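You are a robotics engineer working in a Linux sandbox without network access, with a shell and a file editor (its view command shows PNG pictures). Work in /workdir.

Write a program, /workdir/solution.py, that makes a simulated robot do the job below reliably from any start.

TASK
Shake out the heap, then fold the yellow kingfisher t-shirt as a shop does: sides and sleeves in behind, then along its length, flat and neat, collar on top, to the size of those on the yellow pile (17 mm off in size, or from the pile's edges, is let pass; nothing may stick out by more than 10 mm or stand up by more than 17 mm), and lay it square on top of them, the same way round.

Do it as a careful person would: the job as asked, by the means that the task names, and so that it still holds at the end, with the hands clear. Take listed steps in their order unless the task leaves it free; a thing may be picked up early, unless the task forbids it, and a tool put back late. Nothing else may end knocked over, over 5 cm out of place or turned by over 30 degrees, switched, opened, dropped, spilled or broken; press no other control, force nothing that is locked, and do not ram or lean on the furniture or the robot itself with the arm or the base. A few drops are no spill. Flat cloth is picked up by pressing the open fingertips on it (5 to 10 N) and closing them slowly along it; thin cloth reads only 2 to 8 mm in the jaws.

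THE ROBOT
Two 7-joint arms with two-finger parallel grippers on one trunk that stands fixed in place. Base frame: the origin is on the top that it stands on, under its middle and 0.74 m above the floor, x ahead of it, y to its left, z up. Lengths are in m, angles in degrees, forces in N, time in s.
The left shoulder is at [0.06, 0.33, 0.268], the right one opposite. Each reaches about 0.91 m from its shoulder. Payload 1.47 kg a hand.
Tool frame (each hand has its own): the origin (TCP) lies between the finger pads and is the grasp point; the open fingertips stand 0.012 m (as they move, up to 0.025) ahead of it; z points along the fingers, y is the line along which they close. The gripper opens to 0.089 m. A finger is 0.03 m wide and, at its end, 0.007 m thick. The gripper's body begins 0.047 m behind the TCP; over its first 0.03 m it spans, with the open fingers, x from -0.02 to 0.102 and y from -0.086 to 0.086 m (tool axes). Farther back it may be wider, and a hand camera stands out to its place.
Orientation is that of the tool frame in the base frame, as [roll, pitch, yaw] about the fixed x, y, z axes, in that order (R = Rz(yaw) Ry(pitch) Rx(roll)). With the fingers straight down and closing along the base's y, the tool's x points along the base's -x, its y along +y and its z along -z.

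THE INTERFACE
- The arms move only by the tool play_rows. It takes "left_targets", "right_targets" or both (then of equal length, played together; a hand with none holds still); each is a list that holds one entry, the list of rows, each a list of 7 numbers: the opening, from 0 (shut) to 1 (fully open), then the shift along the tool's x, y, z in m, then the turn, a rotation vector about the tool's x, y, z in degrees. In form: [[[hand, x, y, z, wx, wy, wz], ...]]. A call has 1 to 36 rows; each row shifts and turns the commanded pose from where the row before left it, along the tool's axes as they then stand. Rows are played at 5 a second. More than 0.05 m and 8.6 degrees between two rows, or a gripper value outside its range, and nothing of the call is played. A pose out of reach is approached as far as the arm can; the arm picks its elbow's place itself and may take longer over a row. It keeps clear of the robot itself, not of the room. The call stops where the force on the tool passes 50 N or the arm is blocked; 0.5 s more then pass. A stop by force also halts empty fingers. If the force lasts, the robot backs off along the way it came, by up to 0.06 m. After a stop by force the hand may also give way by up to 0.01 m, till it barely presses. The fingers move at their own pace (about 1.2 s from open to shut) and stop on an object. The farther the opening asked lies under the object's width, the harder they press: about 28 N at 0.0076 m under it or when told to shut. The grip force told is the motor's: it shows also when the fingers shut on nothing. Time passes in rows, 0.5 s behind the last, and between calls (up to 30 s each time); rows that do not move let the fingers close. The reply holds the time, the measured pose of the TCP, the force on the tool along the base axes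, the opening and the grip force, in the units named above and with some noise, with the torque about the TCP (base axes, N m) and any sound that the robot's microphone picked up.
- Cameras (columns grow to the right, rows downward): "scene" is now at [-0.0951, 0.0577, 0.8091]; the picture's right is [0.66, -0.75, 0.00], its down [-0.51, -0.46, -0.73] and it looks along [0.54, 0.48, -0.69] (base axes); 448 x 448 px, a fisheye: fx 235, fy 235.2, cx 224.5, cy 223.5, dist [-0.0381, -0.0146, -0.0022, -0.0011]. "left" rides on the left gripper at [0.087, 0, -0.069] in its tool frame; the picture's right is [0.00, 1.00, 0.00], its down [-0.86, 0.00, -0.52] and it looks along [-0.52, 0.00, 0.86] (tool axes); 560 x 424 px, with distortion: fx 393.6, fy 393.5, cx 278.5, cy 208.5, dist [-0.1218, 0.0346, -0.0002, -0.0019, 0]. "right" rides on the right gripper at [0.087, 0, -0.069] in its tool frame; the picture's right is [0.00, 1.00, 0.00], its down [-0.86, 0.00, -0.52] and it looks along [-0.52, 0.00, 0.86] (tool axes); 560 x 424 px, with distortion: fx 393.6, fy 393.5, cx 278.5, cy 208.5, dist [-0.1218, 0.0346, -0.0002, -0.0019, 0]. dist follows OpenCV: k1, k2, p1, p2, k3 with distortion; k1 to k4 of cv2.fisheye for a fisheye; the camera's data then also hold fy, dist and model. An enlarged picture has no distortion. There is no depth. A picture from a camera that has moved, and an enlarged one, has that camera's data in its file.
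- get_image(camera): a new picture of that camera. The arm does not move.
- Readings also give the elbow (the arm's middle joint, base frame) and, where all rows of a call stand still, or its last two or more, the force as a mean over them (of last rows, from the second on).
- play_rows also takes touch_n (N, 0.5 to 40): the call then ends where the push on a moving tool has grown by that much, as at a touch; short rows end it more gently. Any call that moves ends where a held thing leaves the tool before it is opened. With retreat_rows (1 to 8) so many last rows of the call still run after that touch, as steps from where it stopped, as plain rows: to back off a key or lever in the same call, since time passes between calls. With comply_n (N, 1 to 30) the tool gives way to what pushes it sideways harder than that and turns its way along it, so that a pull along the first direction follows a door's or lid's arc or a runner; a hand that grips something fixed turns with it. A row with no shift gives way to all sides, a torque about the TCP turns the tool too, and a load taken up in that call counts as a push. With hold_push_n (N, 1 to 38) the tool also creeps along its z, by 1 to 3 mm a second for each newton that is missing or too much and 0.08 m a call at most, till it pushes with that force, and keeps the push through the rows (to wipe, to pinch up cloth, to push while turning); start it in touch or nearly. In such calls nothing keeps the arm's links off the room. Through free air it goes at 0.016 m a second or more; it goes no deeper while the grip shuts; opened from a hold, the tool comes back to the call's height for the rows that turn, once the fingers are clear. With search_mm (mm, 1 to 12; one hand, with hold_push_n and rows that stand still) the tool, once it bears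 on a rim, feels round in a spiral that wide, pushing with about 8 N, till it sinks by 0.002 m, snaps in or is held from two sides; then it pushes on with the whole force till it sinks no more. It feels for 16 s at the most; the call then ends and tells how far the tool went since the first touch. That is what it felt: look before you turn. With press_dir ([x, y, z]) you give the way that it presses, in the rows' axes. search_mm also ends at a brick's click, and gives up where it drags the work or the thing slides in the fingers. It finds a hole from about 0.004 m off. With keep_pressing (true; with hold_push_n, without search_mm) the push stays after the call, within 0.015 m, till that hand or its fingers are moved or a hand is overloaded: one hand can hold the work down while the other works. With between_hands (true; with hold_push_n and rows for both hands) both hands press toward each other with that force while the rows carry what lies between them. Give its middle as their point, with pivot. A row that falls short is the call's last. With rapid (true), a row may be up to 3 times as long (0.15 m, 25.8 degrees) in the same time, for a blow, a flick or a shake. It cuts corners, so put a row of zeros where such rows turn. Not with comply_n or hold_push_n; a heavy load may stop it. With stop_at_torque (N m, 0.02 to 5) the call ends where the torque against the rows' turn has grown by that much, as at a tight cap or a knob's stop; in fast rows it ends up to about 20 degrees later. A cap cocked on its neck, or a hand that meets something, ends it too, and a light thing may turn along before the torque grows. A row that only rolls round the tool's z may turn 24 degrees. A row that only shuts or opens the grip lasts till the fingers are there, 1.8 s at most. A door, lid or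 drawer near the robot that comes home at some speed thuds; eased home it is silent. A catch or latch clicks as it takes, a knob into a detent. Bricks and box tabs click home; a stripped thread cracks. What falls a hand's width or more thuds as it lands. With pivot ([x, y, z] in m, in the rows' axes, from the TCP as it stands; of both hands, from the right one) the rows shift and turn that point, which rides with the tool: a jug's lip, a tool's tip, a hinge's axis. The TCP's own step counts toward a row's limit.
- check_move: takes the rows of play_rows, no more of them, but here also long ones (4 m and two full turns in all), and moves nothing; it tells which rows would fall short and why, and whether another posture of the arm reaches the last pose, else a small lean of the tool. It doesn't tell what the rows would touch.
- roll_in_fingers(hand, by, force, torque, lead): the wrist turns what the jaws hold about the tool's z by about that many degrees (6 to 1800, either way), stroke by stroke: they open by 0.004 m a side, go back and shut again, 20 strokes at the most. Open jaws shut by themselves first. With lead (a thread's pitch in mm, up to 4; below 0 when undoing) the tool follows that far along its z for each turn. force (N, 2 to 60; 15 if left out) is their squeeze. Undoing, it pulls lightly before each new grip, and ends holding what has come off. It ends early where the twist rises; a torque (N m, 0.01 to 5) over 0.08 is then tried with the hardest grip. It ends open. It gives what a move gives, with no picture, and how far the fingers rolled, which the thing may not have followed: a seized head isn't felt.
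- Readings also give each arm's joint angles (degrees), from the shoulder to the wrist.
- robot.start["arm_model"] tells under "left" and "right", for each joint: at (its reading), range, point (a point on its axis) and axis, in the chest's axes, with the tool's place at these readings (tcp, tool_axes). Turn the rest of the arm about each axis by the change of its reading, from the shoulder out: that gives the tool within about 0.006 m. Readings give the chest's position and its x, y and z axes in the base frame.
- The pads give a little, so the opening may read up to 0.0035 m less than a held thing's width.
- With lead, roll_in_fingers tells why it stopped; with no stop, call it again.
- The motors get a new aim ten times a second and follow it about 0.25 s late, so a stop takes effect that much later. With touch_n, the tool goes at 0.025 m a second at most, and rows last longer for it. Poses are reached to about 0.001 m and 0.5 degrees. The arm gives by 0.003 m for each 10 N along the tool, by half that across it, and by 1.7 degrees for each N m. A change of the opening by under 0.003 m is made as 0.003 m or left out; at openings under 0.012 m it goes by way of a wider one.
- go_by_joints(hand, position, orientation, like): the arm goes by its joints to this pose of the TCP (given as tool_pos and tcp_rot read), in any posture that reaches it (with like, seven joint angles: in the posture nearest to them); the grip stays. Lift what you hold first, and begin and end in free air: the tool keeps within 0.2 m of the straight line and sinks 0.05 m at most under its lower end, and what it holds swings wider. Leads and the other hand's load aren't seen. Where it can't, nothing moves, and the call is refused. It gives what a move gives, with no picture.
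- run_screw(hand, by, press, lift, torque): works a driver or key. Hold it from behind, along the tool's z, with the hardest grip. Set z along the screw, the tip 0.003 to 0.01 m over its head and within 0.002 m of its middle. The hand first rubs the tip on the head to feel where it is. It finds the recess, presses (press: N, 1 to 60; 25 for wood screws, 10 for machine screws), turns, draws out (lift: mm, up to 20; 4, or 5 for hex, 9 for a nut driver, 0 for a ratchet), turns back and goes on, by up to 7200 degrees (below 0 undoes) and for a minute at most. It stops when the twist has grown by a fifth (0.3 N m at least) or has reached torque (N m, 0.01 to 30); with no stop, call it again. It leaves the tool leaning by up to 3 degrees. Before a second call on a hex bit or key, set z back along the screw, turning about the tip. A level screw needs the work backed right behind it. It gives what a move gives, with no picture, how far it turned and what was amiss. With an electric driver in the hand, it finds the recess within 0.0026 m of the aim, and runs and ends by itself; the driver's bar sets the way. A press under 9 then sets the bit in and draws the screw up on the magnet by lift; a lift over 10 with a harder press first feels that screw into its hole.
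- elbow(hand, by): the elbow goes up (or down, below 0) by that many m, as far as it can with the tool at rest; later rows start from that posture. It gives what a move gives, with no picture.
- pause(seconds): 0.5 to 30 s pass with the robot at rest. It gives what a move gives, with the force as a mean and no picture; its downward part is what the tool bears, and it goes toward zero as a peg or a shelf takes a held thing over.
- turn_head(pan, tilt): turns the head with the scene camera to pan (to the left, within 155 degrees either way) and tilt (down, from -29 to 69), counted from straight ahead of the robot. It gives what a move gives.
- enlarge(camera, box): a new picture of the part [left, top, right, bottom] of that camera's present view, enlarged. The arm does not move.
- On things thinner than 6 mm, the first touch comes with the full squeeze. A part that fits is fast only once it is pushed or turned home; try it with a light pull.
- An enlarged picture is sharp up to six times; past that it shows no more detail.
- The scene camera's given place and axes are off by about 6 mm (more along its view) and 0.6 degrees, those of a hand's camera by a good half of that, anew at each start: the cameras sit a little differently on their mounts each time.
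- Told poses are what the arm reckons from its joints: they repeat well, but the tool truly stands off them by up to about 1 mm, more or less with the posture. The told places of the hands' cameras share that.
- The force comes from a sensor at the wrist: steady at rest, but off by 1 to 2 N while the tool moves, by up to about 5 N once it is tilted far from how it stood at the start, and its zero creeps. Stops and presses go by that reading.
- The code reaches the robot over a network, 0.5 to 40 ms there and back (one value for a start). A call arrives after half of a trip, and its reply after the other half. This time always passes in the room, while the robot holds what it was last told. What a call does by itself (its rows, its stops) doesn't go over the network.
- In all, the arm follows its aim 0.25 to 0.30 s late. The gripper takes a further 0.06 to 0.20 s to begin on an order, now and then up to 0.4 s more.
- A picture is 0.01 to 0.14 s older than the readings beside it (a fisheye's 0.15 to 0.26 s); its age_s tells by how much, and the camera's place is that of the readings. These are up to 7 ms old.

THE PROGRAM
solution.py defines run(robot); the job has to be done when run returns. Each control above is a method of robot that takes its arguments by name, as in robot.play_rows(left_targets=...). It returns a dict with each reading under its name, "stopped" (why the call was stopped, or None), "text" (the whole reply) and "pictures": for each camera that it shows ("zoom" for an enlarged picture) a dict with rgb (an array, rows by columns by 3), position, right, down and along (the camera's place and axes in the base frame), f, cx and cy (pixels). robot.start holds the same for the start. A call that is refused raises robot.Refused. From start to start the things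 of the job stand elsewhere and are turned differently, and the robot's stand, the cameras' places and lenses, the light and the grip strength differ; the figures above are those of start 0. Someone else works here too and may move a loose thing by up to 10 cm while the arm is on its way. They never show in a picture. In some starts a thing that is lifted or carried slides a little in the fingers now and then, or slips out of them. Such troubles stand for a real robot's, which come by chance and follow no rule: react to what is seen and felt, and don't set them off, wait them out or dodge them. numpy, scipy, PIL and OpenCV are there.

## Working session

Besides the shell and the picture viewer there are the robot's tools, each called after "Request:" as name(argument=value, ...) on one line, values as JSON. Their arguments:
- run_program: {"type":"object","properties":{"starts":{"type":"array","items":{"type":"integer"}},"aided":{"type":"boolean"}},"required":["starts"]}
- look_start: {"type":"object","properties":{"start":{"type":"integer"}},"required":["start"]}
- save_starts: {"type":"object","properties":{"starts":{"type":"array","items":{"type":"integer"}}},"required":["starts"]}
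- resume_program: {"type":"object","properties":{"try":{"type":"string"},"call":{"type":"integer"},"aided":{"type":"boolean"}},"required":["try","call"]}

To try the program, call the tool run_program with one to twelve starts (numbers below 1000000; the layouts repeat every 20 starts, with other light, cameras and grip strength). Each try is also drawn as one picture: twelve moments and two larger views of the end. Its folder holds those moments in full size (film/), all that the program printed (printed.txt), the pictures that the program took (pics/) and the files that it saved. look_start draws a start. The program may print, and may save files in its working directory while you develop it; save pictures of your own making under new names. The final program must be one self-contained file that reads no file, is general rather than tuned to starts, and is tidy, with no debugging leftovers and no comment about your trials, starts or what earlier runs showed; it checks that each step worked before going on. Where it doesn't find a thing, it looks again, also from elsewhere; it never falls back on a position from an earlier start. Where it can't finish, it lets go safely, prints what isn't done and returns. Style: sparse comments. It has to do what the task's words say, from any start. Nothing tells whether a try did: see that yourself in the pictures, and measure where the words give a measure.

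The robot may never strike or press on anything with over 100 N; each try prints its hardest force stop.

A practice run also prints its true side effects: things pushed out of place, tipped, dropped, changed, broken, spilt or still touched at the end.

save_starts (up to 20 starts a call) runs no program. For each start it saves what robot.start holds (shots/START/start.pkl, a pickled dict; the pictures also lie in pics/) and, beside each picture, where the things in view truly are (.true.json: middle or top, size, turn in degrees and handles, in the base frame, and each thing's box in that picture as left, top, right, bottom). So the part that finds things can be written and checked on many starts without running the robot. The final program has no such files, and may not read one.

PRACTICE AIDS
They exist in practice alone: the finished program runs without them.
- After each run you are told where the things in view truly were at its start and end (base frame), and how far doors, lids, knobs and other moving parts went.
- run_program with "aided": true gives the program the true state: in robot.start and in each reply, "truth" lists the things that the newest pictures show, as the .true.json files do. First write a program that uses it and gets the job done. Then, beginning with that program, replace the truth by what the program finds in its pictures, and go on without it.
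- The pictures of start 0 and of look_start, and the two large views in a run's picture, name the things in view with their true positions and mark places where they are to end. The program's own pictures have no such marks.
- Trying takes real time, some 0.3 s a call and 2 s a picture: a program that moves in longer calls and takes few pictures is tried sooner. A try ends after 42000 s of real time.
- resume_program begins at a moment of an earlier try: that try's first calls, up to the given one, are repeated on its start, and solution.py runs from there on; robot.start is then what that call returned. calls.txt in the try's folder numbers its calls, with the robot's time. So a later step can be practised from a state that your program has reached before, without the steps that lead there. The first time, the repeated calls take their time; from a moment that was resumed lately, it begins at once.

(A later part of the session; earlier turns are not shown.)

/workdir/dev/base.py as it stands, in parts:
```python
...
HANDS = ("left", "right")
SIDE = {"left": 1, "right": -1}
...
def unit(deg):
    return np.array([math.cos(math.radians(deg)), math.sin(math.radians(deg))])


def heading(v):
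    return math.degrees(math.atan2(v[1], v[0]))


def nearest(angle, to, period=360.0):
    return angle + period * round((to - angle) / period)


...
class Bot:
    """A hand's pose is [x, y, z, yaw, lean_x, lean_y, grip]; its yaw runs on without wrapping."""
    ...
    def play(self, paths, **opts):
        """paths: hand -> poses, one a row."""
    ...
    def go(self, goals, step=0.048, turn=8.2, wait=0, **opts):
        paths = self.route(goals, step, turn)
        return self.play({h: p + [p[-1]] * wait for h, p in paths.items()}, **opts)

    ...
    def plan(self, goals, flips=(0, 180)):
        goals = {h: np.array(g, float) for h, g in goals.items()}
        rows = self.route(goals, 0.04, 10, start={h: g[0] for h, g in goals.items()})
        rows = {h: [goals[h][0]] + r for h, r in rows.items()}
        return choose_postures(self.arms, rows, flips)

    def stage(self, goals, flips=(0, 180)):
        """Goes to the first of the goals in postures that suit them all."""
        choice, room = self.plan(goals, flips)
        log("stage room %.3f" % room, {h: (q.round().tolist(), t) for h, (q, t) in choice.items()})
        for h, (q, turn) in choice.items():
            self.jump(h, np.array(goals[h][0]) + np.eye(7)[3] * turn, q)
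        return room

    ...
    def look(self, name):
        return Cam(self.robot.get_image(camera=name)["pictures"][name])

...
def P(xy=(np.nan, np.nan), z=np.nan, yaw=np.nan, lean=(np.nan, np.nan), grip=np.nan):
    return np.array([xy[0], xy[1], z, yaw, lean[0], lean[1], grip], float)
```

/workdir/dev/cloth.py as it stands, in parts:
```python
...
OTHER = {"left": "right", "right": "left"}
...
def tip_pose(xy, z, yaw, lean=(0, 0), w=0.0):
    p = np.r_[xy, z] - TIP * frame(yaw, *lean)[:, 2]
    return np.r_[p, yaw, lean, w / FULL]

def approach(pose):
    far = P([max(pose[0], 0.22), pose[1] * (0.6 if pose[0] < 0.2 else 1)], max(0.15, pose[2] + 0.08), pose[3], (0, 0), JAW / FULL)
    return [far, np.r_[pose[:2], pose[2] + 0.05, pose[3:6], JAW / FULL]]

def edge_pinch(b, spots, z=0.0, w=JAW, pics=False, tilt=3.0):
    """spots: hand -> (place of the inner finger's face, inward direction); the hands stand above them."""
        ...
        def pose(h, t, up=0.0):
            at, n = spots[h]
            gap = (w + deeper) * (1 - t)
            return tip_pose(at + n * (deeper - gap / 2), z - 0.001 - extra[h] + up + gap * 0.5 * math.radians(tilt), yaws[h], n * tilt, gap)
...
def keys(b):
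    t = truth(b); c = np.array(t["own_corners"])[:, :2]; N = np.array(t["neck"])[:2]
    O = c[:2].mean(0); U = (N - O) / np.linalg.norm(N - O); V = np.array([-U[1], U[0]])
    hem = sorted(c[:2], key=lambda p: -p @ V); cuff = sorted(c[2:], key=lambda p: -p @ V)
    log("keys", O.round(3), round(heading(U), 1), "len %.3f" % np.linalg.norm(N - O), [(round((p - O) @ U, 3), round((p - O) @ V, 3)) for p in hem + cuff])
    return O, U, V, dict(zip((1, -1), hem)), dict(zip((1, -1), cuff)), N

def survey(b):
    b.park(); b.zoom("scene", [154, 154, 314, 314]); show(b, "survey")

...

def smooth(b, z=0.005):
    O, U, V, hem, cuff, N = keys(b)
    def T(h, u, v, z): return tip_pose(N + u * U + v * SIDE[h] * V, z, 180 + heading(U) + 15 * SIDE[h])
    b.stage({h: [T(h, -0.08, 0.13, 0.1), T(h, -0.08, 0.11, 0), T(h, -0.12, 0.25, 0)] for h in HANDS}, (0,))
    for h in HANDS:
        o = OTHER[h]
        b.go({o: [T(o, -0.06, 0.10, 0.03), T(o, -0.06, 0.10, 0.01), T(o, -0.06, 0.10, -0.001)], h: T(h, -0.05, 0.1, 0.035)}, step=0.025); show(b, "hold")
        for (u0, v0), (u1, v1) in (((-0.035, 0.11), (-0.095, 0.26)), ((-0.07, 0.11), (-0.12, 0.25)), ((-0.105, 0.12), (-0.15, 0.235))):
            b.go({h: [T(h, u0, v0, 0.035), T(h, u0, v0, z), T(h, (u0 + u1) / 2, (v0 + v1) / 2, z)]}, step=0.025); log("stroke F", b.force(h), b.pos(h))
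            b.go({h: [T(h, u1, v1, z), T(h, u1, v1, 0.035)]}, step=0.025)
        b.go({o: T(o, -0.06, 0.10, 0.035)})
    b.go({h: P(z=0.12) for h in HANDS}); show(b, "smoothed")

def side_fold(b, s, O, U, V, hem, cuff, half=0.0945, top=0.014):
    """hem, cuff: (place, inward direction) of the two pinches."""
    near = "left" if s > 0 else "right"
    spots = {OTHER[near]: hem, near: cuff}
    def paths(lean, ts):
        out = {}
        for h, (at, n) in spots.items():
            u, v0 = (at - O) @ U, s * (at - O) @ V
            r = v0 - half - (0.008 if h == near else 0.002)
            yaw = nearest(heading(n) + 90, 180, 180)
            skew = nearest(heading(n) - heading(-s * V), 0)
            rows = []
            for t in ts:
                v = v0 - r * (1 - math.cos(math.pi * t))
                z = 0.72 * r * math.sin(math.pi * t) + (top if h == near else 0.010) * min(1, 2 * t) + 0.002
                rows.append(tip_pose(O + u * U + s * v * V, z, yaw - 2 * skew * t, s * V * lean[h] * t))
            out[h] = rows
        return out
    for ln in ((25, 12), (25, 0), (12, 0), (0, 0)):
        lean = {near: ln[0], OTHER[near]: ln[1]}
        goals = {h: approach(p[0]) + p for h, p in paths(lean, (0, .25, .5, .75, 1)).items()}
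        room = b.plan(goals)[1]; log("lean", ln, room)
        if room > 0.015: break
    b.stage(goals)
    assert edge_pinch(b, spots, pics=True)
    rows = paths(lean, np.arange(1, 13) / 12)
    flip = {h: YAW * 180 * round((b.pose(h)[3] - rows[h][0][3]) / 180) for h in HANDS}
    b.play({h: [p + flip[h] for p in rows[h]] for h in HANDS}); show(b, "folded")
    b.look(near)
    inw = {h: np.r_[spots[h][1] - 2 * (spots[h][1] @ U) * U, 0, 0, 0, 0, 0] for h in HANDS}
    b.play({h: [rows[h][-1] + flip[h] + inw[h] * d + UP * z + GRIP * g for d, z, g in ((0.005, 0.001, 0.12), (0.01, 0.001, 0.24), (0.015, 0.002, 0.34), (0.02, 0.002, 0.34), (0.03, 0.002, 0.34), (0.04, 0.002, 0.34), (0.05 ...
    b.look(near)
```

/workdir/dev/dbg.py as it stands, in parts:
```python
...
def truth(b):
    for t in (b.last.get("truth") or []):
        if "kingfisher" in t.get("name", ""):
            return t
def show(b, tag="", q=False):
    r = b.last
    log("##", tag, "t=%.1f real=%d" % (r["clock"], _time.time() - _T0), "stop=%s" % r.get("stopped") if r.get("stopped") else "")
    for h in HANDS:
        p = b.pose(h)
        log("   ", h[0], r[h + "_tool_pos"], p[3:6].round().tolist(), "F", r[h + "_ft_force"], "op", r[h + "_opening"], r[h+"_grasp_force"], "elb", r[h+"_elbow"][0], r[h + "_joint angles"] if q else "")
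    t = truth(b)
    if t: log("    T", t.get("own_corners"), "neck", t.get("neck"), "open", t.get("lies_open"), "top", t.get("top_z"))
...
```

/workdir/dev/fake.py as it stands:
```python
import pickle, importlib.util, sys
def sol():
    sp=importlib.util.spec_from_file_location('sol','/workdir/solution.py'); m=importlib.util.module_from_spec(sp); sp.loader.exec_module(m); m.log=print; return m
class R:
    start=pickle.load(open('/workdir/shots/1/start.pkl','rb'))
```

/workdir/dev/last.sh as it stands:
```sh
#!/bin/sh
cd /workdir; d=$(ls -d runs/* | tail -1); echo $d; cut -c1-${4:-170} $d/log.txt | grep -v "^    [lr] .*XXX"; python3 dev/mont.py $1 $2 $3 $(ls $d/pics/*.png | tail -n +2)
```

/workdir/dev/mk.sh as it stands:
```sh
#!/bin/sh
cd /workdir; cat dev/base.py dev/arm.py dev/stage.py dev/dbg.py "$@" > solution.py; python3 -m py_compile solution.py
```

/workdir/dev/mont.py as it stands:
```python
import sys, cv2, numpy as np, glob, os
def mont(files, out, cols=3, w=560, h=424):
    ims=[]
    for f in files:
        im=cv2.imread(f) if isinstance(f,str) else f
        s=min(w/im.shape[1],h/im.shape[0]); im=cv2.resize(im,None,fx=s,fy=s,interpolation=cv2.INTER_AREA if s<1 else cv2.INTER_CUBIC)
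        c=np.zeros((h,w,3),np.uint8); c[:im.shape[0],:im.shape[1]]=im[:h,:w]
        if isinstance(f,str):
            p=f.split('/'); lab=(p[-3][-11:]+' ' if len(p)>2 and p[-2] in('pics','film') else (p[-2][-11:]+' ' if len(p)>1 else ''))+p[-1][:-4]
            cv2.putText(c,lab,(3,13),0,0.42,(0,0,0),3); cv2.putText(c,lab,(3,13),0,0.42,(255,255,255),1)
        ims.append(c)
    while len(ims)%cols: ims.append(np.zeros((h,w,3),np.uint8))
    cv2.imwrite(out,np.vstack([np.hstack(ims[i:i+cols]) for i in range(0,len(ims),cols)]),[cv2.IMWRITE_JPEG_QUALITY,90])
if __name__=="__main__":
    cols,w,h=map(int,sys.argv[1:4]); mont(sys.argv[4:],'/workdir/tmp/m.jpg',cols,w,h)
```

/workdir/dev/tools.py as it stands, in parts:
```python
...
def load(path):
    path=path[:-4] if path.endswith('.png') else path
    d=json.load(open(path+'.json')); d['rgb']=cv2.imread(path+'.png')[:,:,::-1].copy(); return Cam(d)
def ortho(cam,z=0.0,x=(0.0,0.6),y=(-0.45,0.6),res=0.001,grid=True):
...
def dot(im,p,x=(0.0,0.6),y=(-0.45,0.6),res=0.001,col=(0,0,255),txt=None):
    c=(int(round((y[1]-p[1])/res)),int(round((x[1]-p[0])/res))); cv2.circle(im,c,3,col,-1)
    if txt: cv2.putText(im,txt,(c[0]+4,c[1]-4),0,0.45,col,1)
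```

View /workdir/tmp/m.jpg

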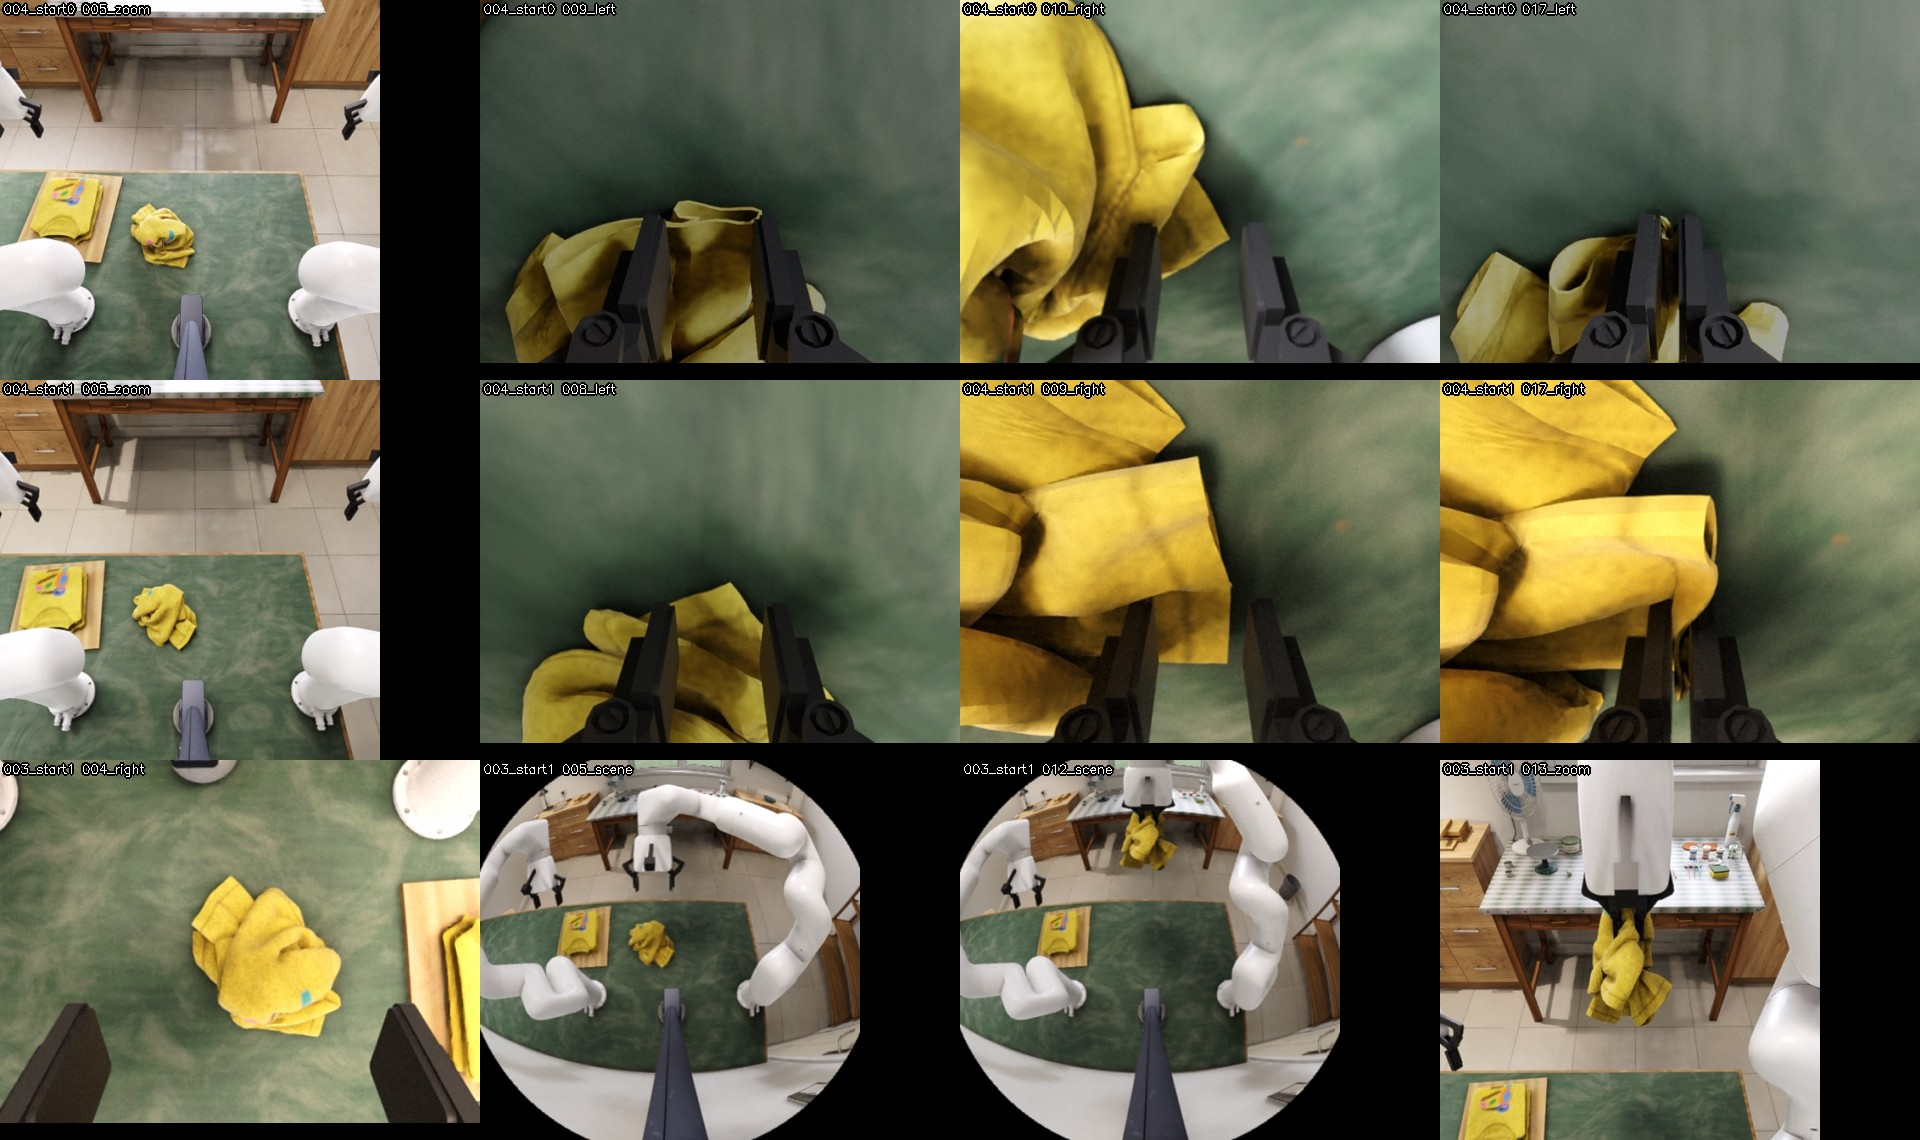

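```bash
cd /workdir && python3 - <<'EOF'
import sys,time; sys.path.insert(0,'/workdir/dev')
from fake import *
import numpy as np
m=sol(); b=m.Bot(R); P=m.P
for x0 in (0.105,0.125):
 for yc in (-0.03,-0.015):
  for v in (0.075,0.065):
   def path(h):
    s=m.SIDE[h]; y=yc+v*s; yaw=180+90*s
    p=m.tip_pose((x0,y),0,yaw)
    return [P([0.22,y],0.15,yaw,(0,0),0),p+m.UP*0.04,p,P([x0+0.2,y],0.2),P([x0+0.39,y],0.05,lean=(-20,0))]
   t=time.time(); c,r=b.plan({h:path(h) for h in m.HANDS},(0,)); print(x0,yc,v,round(r,3),{h:q.round().tolist() for h,(q,t_) in c.items()},round(time.time()-t,2))
for (px,py,pa) in ((0.368,0.393,-4),(0.33,0.43,14),(0.37,0.43,-9),(0.33,0.39,-9)):
 for ll,rl in ((0,0),(0,15),(-10,15),(0,30),(10,30)):
   U=m.unit(pa);V=m.unit(pa+90);C=np.array([px,py])
   def path(h):
    s=m.SIDE[h]; v=0.075*s; yaw=180+90*s; ln=(0,ll if s>0 else rl)
    return [P([0.31,-0.02+v],0.1,yaw,(0,0),0),P(z=0.025),P([0.4,-0.02+v],0.33),P(C-0.13*U+v*V,0.33,yaw+pa,ln),P(z=0.29),P(C+0.11*U+v*V,0.09)]
   print(px,py,pa,ll,rl,round(b.plan({h:path(h) for h in m.HANDS},(0,))[1],3))
EOF
```

```text
0.105 -0.03 0.075 0.004 {'left': [36.0, -24.0, 25.0, 152.0, 13.0, 51.0, 140.0], 'right': [30.0, -37.0, 25.0, 160.0, 18.0, 55.0, 130.0]} 0.09
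0.105 -0.03 0.065 0.007 {'left': [36.0, -22.0, 25.0, 150.0, 12.0, 50.0, 142.0], 'right': [31.0, -35.0, 25.0, 159.0, 17.0, 54.0, 132.0]} 0.07
0.105 -0.015 0.075 0.009 {'left': [34.0, -27.0, 25.0, 154.0, 14.0, 52.0, 138.0], 'right': [32.0, -34.0, 25.0, 158.0, 17.0, 54.0, 133.0]} 0.08
0.105 -0.015 0.065 0.012 {'left': [35.0, -25.0, 25.0, 153.0, 13.0, 51.0, 140.0], 'right': [33.0, -31.0, 25.0, 157.0, 16.0, 53.0, 135.0]} 0.07
0.125 -0.03 0.075 0.005 {'left': [9.0, -33.0, 50.0, 151.0, 30.0, 56.0, 126.0], 'right': [30.0, -37.0, 25.0, 160.0, 18.0, 55.0, 130.0]} 0.08
0.125 -0.03 0.065 0.008 {'left': [10.0, -31.0, 50.0, 149.0, 28.0, 55.0, 129.0], 'right': [31.0, -35.0, 25.0, 159.0, 17.0, 54.0, 132.0]} 0.07
0.125 -0.015 0.075 0.01 {'left': [34.0, -27.0, 25.0, 154.0, 14.0, 52.0, 138.0], 'right': [32.0, -34.0, 25.0, 158.0, 17.0, 54.0, 133.0]} 0.07
0.125 -0.015 0.065 0.013 {'left': [35.0, -25.0, 25.0, 153.0, 13.0, 51.0, 140.0], 'right': [33.0, -31.0, 25.0, 157.0, 16.0, 53.0, 135.0]} 0.07
0.368 0.393 -4 0 0 -0.443
0.368 0.393 -4 0 15 -0.003
0.368 0.393 -4 -10 15 0.006
0.368 0.393 -4 0 30 -0.003
0.368 0.393 -4 10 30 0.003
0.33 0.43 14 0 0 -1.1
0.33 0.43 14 0 15 -0.373
0.33 0.43 14 -10 15 -0.373
0.33 0.43 14 0 30 -0.027
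0.33 0.43 14 10 30 -0.02
0.37 0.43 -9 0 0 -0.823
0.37 0.43 -9 0 15 -0.032
0.37 0.43 -9 -10 15 -0.032
0.37 0.43 -9 0 30 0.013
0.37 0.43 -9 10 30 0.006
0.33 0.39 -9 0 0 -0.236
0.33 0.39 -9 0 15 -0.007
0.33 0.39 -9 -10 15 -0.012
0.33 0.39 -9 0 30 -0.007
0.33 0.39 -9 10 30 -0.001
```

```bash
cd /workdir && python3 -c "
import sys; sys.path.insert(0,'dev')
from tools import *
X,Y=(0.07,0.57),(-0.2,0.22)
ims=[]
for f in ('107','126'):
    a=ortho(load('runs/015_start0/pics/%s_zoom'%f),0.008,X,Y,0.0006)
    for p in ((0.511,-0.045),(0.107,0.136),(0.096,-0.064),(0.415,-0.004)): dot(a,p,X,Y,0.0006)
    ims.append(a)
cv2.imwrite('tmp/m.jpg',np.hstack(ims))
"
```

```text
(no output)
```

View /workdir/tmp/m.jpg

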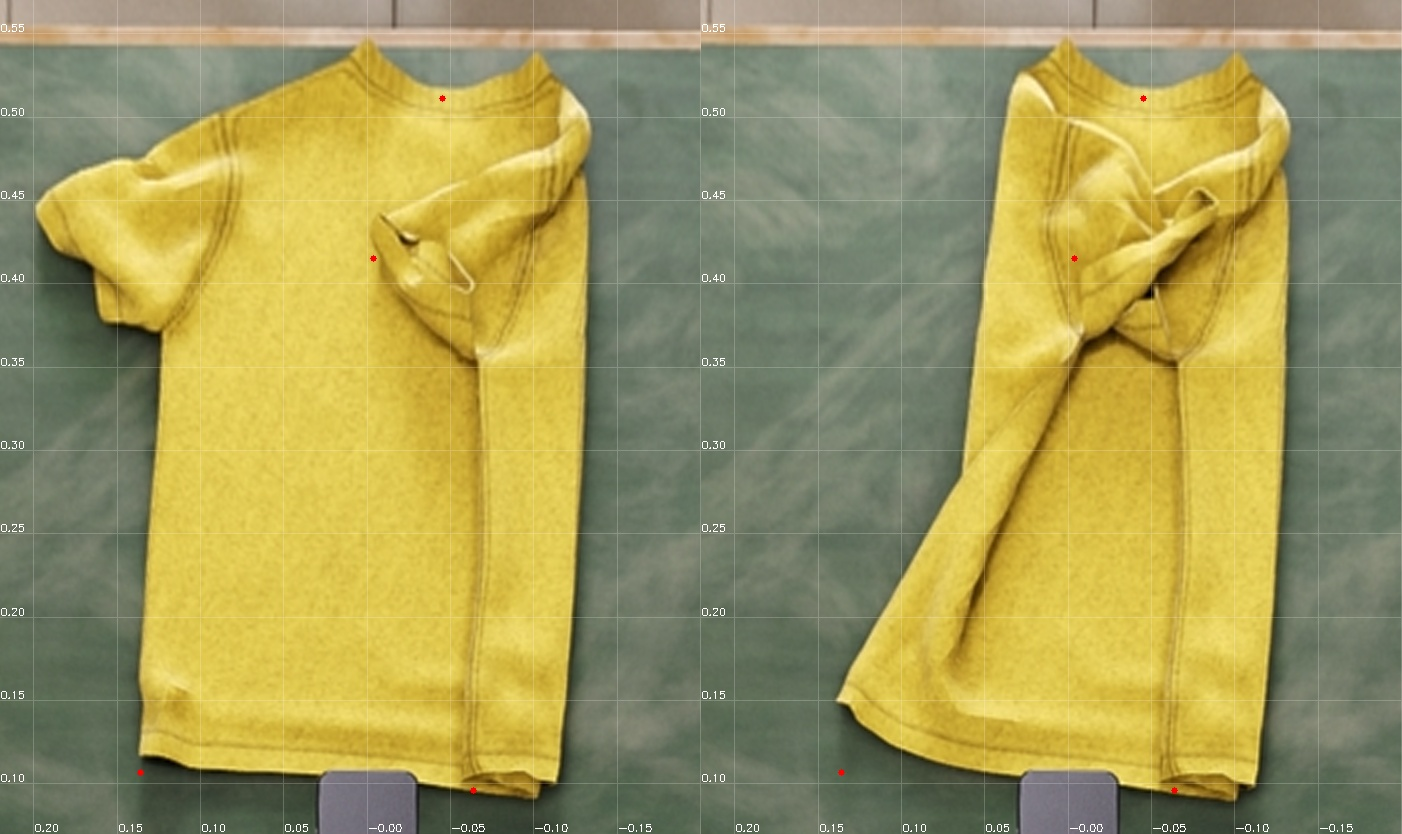

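```bash
cd /workdir && python3 - <<'EOF'
s=open('dev/cloth.py').read()
i=s.index('def smooth('); j=s.index('def side_fold(')
s=s[:i]+'''def pat(b, places, yaw, z, clear, w=0.025):
    """places: hand -> points."""
    b.go({h: [tip_pose(p, t, nearest(yaw[h], b.pose(h)[3], 180), w=w) for p in ps for t in (clear, clear - 0.001, z, z, clear)] for h, ps in places.items()}, step=0.045); show(b, "patted")

def pat_sleeves(b):
    O, U, V, hem, cuff, N = keys(b)
    places = {h: [N + u * U + v * SIDE[h] * V for u, v in ((-0.065, 0.16), (-0.10, 0.165), (-0.135, 0.17), (-0.09, 0.205), (-0.12, 0.205))] for h in HANDS}
    yaw = {h: 180 + heading(U) + 25 * SIDE[h] for h in HANDS}
    b.stage({h: [tip_pose(places[h][0], z, yaw[h]) for z in (0.1, 0)] for h in HANDS}, (0,))
    pat(b, places, yaw, 0.002, 0.035, 0.012)
    b.go({h: P(z=0.12) for h in HANDS})

def hem_fold(b, O, U, V, length, v=0.07, end=0.385):
    spots = {h: (O + 0.015 * U + SIDE[h] * v * V, U) for h in HANDS}
    r = (end - 0.03) / 2
    def path(h, ts):
        yaw = 180 + heading(U) + 90 * SIDE[h]
        return [tip_pose(spots[h][0] + U * r * (1 - math.cos(math.pi * t)), 0.002 + 0.68 * r * math.sin(math.pi * t) + 0.022 * min(1, 2 * t), yaw, -25 * t * U) for t in ts]
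    b.stage({h: approach(path(h, [0])[0]) + path(h, (0, .25, .5, .75, 1)) for h in HANDS}, (0,))
    assert edge_pinch(b, spots, pics=True)
    rows = {h: path(h, np.arange(1, 21) / 20) for h in HANDS}
    b.play(rows); show(b, "hem folded")
    b.play({h: [rows[h][-1] + np.r_[U * d, z, 0, 0, 0, g] for d, z, g in ((0.005, 0.001, 0.12), (0.01, 0.002, 0.24), (0.015, 0.003, 0.34), (0.022, 0.004, 0.34), (0.03, 0.01, 0.34), (0.035, 0.04, 0.34), (0.035, 0.08, 0.34))] for h in HANDS}); show(b, "released")

'''+s[j:]
s=s.replace("def side_fold(b, s, O, U, V, hem, cuff, half","def side_fold(b, s, O, U, V, hem, cuff, flat, half")
s=s.replace("            u, v0 = (at - O) @ U, s * (at - O) @ V\n","            at = flat if h == near else at\n            u, v0 = (at - O) @ U, s * (at - O) @ V\n")
s=s.replace("(0.008 if h == near else 0.002)","(0.014 if h == near else 0.0)")
s=s.replace("rows = paths(lean, np.arange(1, 13) / 12)","rows = paths(lean, np.r_[0, np.arange(0, 13) / 12])")
s=s.replace("((0.005, 0.001, 0.12), (0.01, 0.001, 0.24), (0.015, 0.002, 0.34), (0.02, 0.002, 0.34), (0.03, 0.002, 0.34), (0.04, 0.002, 0.34), (0.05, 0.004, 0.34), (0.055, 0.04, 0.34), (0.055, 0.08, 0.34))","((0.005, 0.001, 0.12), (0.01, 0.002, 0.24), (0.015, 0.003, 0.34), (0.022, 0.004, 0.34), (0.03, 0.008, 0.34), (0.035, 0.04, 0.34), (0.035, 0.07, 0.34))")
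s=s.replace('''    b.look(near)
''','''    b.look(near)
''')
s+='''    N = O + 0.421 * U
    b.go({OTHER[near]: P([0.25, -0.2 * s], 0.2, lean=(0, 0)), near: P(lean=(0, 0))})
    pat(b, {near: [N + u * U + s * v * V for u, v in ((-0.045, 0.07), (-0.08, 0.07), (-0.115, 0.07), (-0.065, 0.025), (-0.10, 0.025), (-0.135, 0.025), (-0.085, -0.02), (-0.12, -0.02))]}, {near: 180 + heading(U)}, 0.004 if s < 0 else 0.006, 0.045, 0.015)
'''
open('dev/cloth.py','w').write(s)
EOF
cat > dev/e13.py <<'EOF'

def run(robot):
    b = Bot(robot); show(b, "start", True)
    pat_sleeves(b); survey(b)
    O, U, V, hem, cuff, N = keys(b)
    for s in (-1, 1):
        O_, U_, V_, hem, cuff, N_ = keys(b)
        n = -unit(heading(U) + s * 120); e = np.array([-n[1], n[0]]); e = -e if e @ U > 0 else e
        side_fold(b, s, O, U, V, (hem[s] + 0.018 * U - 0.014 * s * V, -s * V), (cuff[s] + 0.014 * n + 0.012 * e, n), N - 0.089 * U + s * 0.226 * V, top=0.010 if s < 0 else 0.018)
        survey(b)
    t = truth(b); O = O + U * ((np.array(t["own_corners"])[:2, :2].mean(0) - O) @ U)
    hem_fold(b, O, U, V, 0.42); survey(b)
EOF
dev/mk.sh dev/cloth.py dev/e13.py
```

```text
(no output)
```

Request:
resume_program(try="runs/017_start0", call=50, aided=true)

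```text
start 0: the program crashed; ended at 185 s after 43 calls; force stops 0; side effects: none; picture: runs/018_start0/film.png
truly, at the start (base frame, m): yellow kingfisher t-shirt middle [0.281, 0.093, 0.032], its own corners (two of the hem, then the upper outer ends) [[0.285, 0.014, 0.001], [0.276, 0.086, 0.001], [0.379, 0.142, 0.001], [0.204, 0.038, 0.001]], the middle of its top edge [0.303, 0.177, 0.005], 21% lying open; folded yellow t-shirt middle [0.368, 0.393, 0.043], turned 86.0 degrees; folded yellow t-shirt middle [0.358, 0.394, 0.022], turned 84.0 degrees; shirt ware board middle [0.363, 0.389, 0.006], turned 85.0 degrees
truly, at the end (base frame, m): yellow kingfisher t-shirt middle [0.355, -0.015, 0.007], its own corners (two of the hem, then the upper outer ends) [[0.131, -0.051, 0.017], [0.129, 0.025, 0.018], [0.437, -0.06, 0.02], [0.474, 0.003, 0.012]], the middle of its top edge [0.551, -0.021, 0.002], 51% lying open; folded yellow t-shirt middle [0.358, 0.394, 0.022], turned 84.0 degrees; folded yellow t-shirt middle [0.368, 0.393, 0.043], turned 86.0 degrees; shirt ware board middle [0.363, 0.389, 0.006], turned 85.0 degrees
Traceback (most recent call last):
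  File "solution.py", line 461, in run
    hem_fold(b, O, U, V, 0.42); survey(b)
    ~~~~~~~~^^^^^^^^^^^^^^^^^^
  File "solution.py", line 408, in hem_fold
    b.stage({h: approach(path(h, [0])[0]) + path(h, (0, .25, .5, .75, 1)) for h in HANDS}, (0,))
    ~~~~~~~^^^^^^^^^^^^^^^^^^^^^^^^^^^^^^^^^^^^^^^^^^^^^^^^^^^^^^^^^^^^^^^^^^^^^^^^^^^^^^^^^^^^^
  File "solution.py", line 183, in stage
    self.jump(h, np.array(goals[h][0]) + np.eye(7)[3] * turn, q)
    ~~~~~~~~~^^^^^^^^^^^^^^^^^^^^^^^^^^^^^^^^^^^^^^^^^^^^^^^^^^^
  File "solution.py", line 169, in jump
    return self.take(self.robot.go_by_joints(hand=h, position=pose[:3].tolist(), orientation=angles.tolist(),
                     ~~~~~~~~~~~~~~~~~~~~~~~^^^^^^^^^^^^^^^^^^^^^^^^^^^^^^^^^^^^^^^^^^^^^^^^^^^^^^^^^^^^^^^^^
Refused: it found no way there; nothing moved
```

```bash
cd /workdir && dev/last.sh 4 480 420 130 | grep -v "op 0.0303\|op 0.0299"
```

```text
runs/018_start0
## start t=93.7 real=231 
    l [0.5041, 0.1208, 0.0999] [297.0, -3.0, -2.0] F [0.0, -0.2, 0.3] op 0.0296 0.1 elb 0.1759 [22.6, 15.0, 1.8, 120.3, 2.9, 46.6,
    T [[0.118, -0.183, 0.011], [0.117, 0.135, 0.009], [0.437, 0.198, 0.008], [0.419, -0.234, 0.007]] neck [0.536, -0.029, 0.002] o
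keys [ 0.118 -0.024] -0.7 len 0.419 [((-0.002), (0.159)), ((0.002), (-0.159)), ((0.317), (0.226)), ((0.304), (-0.206))]
stage room 0.066 {'left': ([26.0, 6.0, 0.0, 128.0, 0.0, 46.0, 50.0], (0.0)), 'right': ([19.0, 1.0, 0.0, 134.0, -0.0, 45.0, 45.0], 
## patted t=105.3 real=264 
    l [0.4184, 0.1778, 0.06] [204.0, -0.0, 0.0] F [-0.3, 0.0, 0.1] op 0.0116 0.1 elb 0.1231 
    r [0.4142, -0.2327, 0.0604] [154.0, 0.0, 0.0] F [0.1, -0.1, -0.1] op 0.0122 0.0 elb 0.107 
    T [[0.118, -0.183, 0.011], [0.117, 0.135, 0.009], [0.438, 0.2, 0.008], [0.419, -0.246, 0.007]] neck [0.536, -0.029, 0.002] ope
## survey t=110.5 real=268 
    l [0.3999, 0.4698, 0.2999] [180.0, -0.0, -0.0] F [-0.5, -0.2, 0.3] op 0.0116 0.0 elb 0.0051 
    r [0.3999, -0.4708, 0.3] [180.0, 0.0, 0.0] F [0.2, 0.0, -0.2] op 0.0122 0.1 elb 0.0051 
    T [[0.118, -0.183, 0.011], [0.117, 0.135, 0.009], [0.438, 0.2, 0.008], [0.419, -0.246, 0.007]] neck [0.536, -0.029, 0.002] ope
keys [ 0.118 -0.024] -0.7 len 0.419 [((-0.002), (0.159)), ((0.002), (-0.159)), ((0.318), (0.228)), ((0.304), (-0.218))]
keys [ 0.118 -0.024] -0.7 len 0.419 [((-0.002), (0.159)), ((0.002), (-0.159)), ((0.318), (0.228)), ((0.304), (-0.218))]
lean (25, 12) 0.020863628353532532
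stage room 0.021 {'left': ([-3.0, 14.0, 75.0, 126.0, -17.0, 52.0, 82.0], (0.0)), 'right': ([11.0, -9.0, 0.0, 140.0, -0.0, 49.0, 42
## pressed t=117.9 real=278 
    r [0.409, -0.2413, 0.0266] [149.0, 2.0, 3.0] F [0.0, -0.3, 2.8] op 0.0296 0.1 elb 0.131 
    T [[0.115, -0.187, 0.002], [0.117, 0.135, 0.009], [0.438, 0.2, 0.008], [0.419, -0.244, 0.003]] neck [0.536, -0.029, 0.002] ope
## shut t=121.0 real=310 
    l [0.1356, -0.1726, 0.0269] [179.0, 0.0, 3.0] F [0.1, -2.0, 7.4] op 0.0037 7.4 elb 0.2059 
    r [0.4173, -0.2281, 0.0265] [149.0, 2.0, 3.0] F [-0.7, -1.5, 8.8] op 0.0037 27.6 elb 0.1369 
    T [[0.118, -0.172, 0.002], [0.117, 0.134, 0.009], [0.438, 0.2, 0.008], [0.426, -0.231, 0.001]] neck [0.536, -0.029, 0.002] ope
## folded t=125.1 real=352 
    l [0.1378, -0.0624, 0.0359] [179.0, 0.0, -12.0] F [0.1, 0.0, 0.8] op 0.0031 6.7 elb 0.146 
    r [0.4469, -0.0072, 0.0351] [210.0, -0.0, -25.0] F [0.6, -0.6, 1.2] op 0.0031 27.5 elb 0.2279 
    T [[0.12, -0.068, 0.011], [0.132, 0.12, 0.009], [0.444, 0.181, 0.009], [0.456, -0.013, 0.011]] neck [0.539, -0.053, 0.002] ope
## released t=127.8 real=370 
    l [0.138, -0.0284, 0.1062] [179.0, -0.0, -12.0] F [-0.3, 0.0, 0.5] op 0.0309 0.1 elb 0.172 
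    T [[0.119, -0.063, 0.017], [0.132, 0.12, 0.009], [0.444, 0.181, 0.009], [0.45, -0.011, 0.019]] neck [0.539, -0.052, 0.002] ope
## patted t=139.8 real=430 
    l [0.2501, 0.2, 0.2005] [180.0, 0.0, 0.0] F [-0.3, -0.1, 0.3] op 0.0309 0.0 elb 0.1071 
    r [0.418, -0.0088, 0.0682] [179.0, -0.0, -0.0] F [-0.2, 0.2, 0.3] op 0.015 0.1 elb 0.1731 
    T [[0.119, -0.062, 0.017], [0.132, 0.12, 0.009], [0.445, 0.181, 0.009], [0.459, -0.021, 0.016]] neck [0.542, -0.051, 0.002] op
## survey t=146.3 real=437 
    l [0.3997, 0.4699, 0.3001] [180.0, 0.0, 0.0] F [-0.2, -0.3, 0.2] op 0.0309 0.1 elb 0.004 
    r [0.4001, -0.4697, 0.3005] [180.0, -0.0, -0.0] F [-0.1, -0.2, -0.1] op 0.015 0.2 elb 0.005 
    T [[0.119, -0.062, 0.017], [0.132, 0.12, 0.009], [0.445, 0.181, 0.009], [0.459, -0.021, 0.016]] neck [0.542, -0.051, 0.002] op
keys [0.126 0.029] -10.9 len 0.424 [((-0.011), (0.091)), ((0.011), (-0.091)), ((0.285), (0.21)), ((0.337), (0.014))]
lean (25, 12) 0.006985169151394837
lean (25, 0) 0.04806847320209886
stage room 0.048 {'left': ([19.0, -5.0, 0.0, 136.0, 0.0, 49.0, 48.0], (0.0)), 'right': ([43.0, -3.0, 25.0, 134.0, 2.0, 49.0, 67.0]
## pressed t=154.1 real=450 
    l [0.4344, 0.1761, 0.0271] [209.0, 1.0, -3.0] F [-0.5, 0.7, 4.1] op 0.0309 0.1 elb 0.1559 
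    r [0.1511, 0.1228, 0.0262] [179.0, -0.0, -3.0] F [0.0, -0.3, 2.9] op 0.0296 0.0 elb 0.135 
    T [[0.119, -0.062, 0.017], [0.132, 0.12, 0.009], [0.444, 0.18, 0.002], [0.459, -0.021, 0.016]] neck [0.541, -0.051, 0.002] ope
## shut t=157.2 real=480 
    l [0.4436, 0.1623, 0.0275] [209.0, 1.0, -3.0] F [-0.8, 0.9, 9.4] op 0.0037 27.6 elb 0.163 
    r [0.1514, 0.1101, 0.0268] [179.0, -0.0, -3.0] F [-0.1, 1.5, 7.3] op 0.0024 7.6 elb 0.1311 
    T [[0.118, -0.059, 0.017], [0.133, 0.111, 0.013], [0.453, 0.168, 0.001], [0.459, -0.021, 0.016]] neck [0.541, -0.051, 0.002] o
## folded t=160.7 real=510 
    l [0.4473, -0.0483, 0.043] [149.0, 1.0, 25.0] F [-0.2, -0.4, 0.3] op 0.0037 28.0 elb 0.2301 
    r [0.1498, 0.034, 0.0375] [179.0, 0.0, 0.0] F [0.1, 0.0, 0.3] op 0.0024 7.7 elb 0.0919 
    T [[0.131, -0.052, 0.017], [0.131, 0.035, 0.024], [0.462, -0.041, 0.017], [0.467, 0.008, 0.013]] neck [0.549, -0.019, 0.002] o
## released t=162.8 real=523 
    T [[0.131, -0.052, 0.017], [0.128, 0.023, 0.018], [0.45, -0.053, 0.023], [0.467, 0.008, 0.013]] neck [0.549, -0.019, 0.002] op
## patted t=174.7 real=571 
    l [0.4186, -0.0472, 0.0699] [179.0, -0.0, 0.0] F [0.0, 0.2, 0.0] op 0.0153 0.0 elb 0.187 
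    T [[0.131, -0.051, 0.017], [0.129, 0.025, 0.018], [0.437, -0.06, 0.02], [0.474, 0.003, 0.012]] neck [0.551, -0.021, 0.002] ope
## survey t=180.2 real=574 
    l [0.4011, 0.4694, 0.3001] [180.0, 0.0, 0.0] F [-0.1, -0.2, 0.1] op 0.0153 0.1 elb 0.005 
    T [[0.131, -0.051, 0.017], [0.129, 0.025, 0.018], [0.437, -0.06, 0.02], [0.474, 0.003, 0.012]] neck [0.551, -0.021, 0.002] ope
stage room -0.016 {'left': ([37.0, -20.0, 25.0, 149.0, 11.0, 50.0, 143.0], (0.0)), 'right': ([35.0, -26.0, 25.0, 154.0, 14.0, 51.0
```

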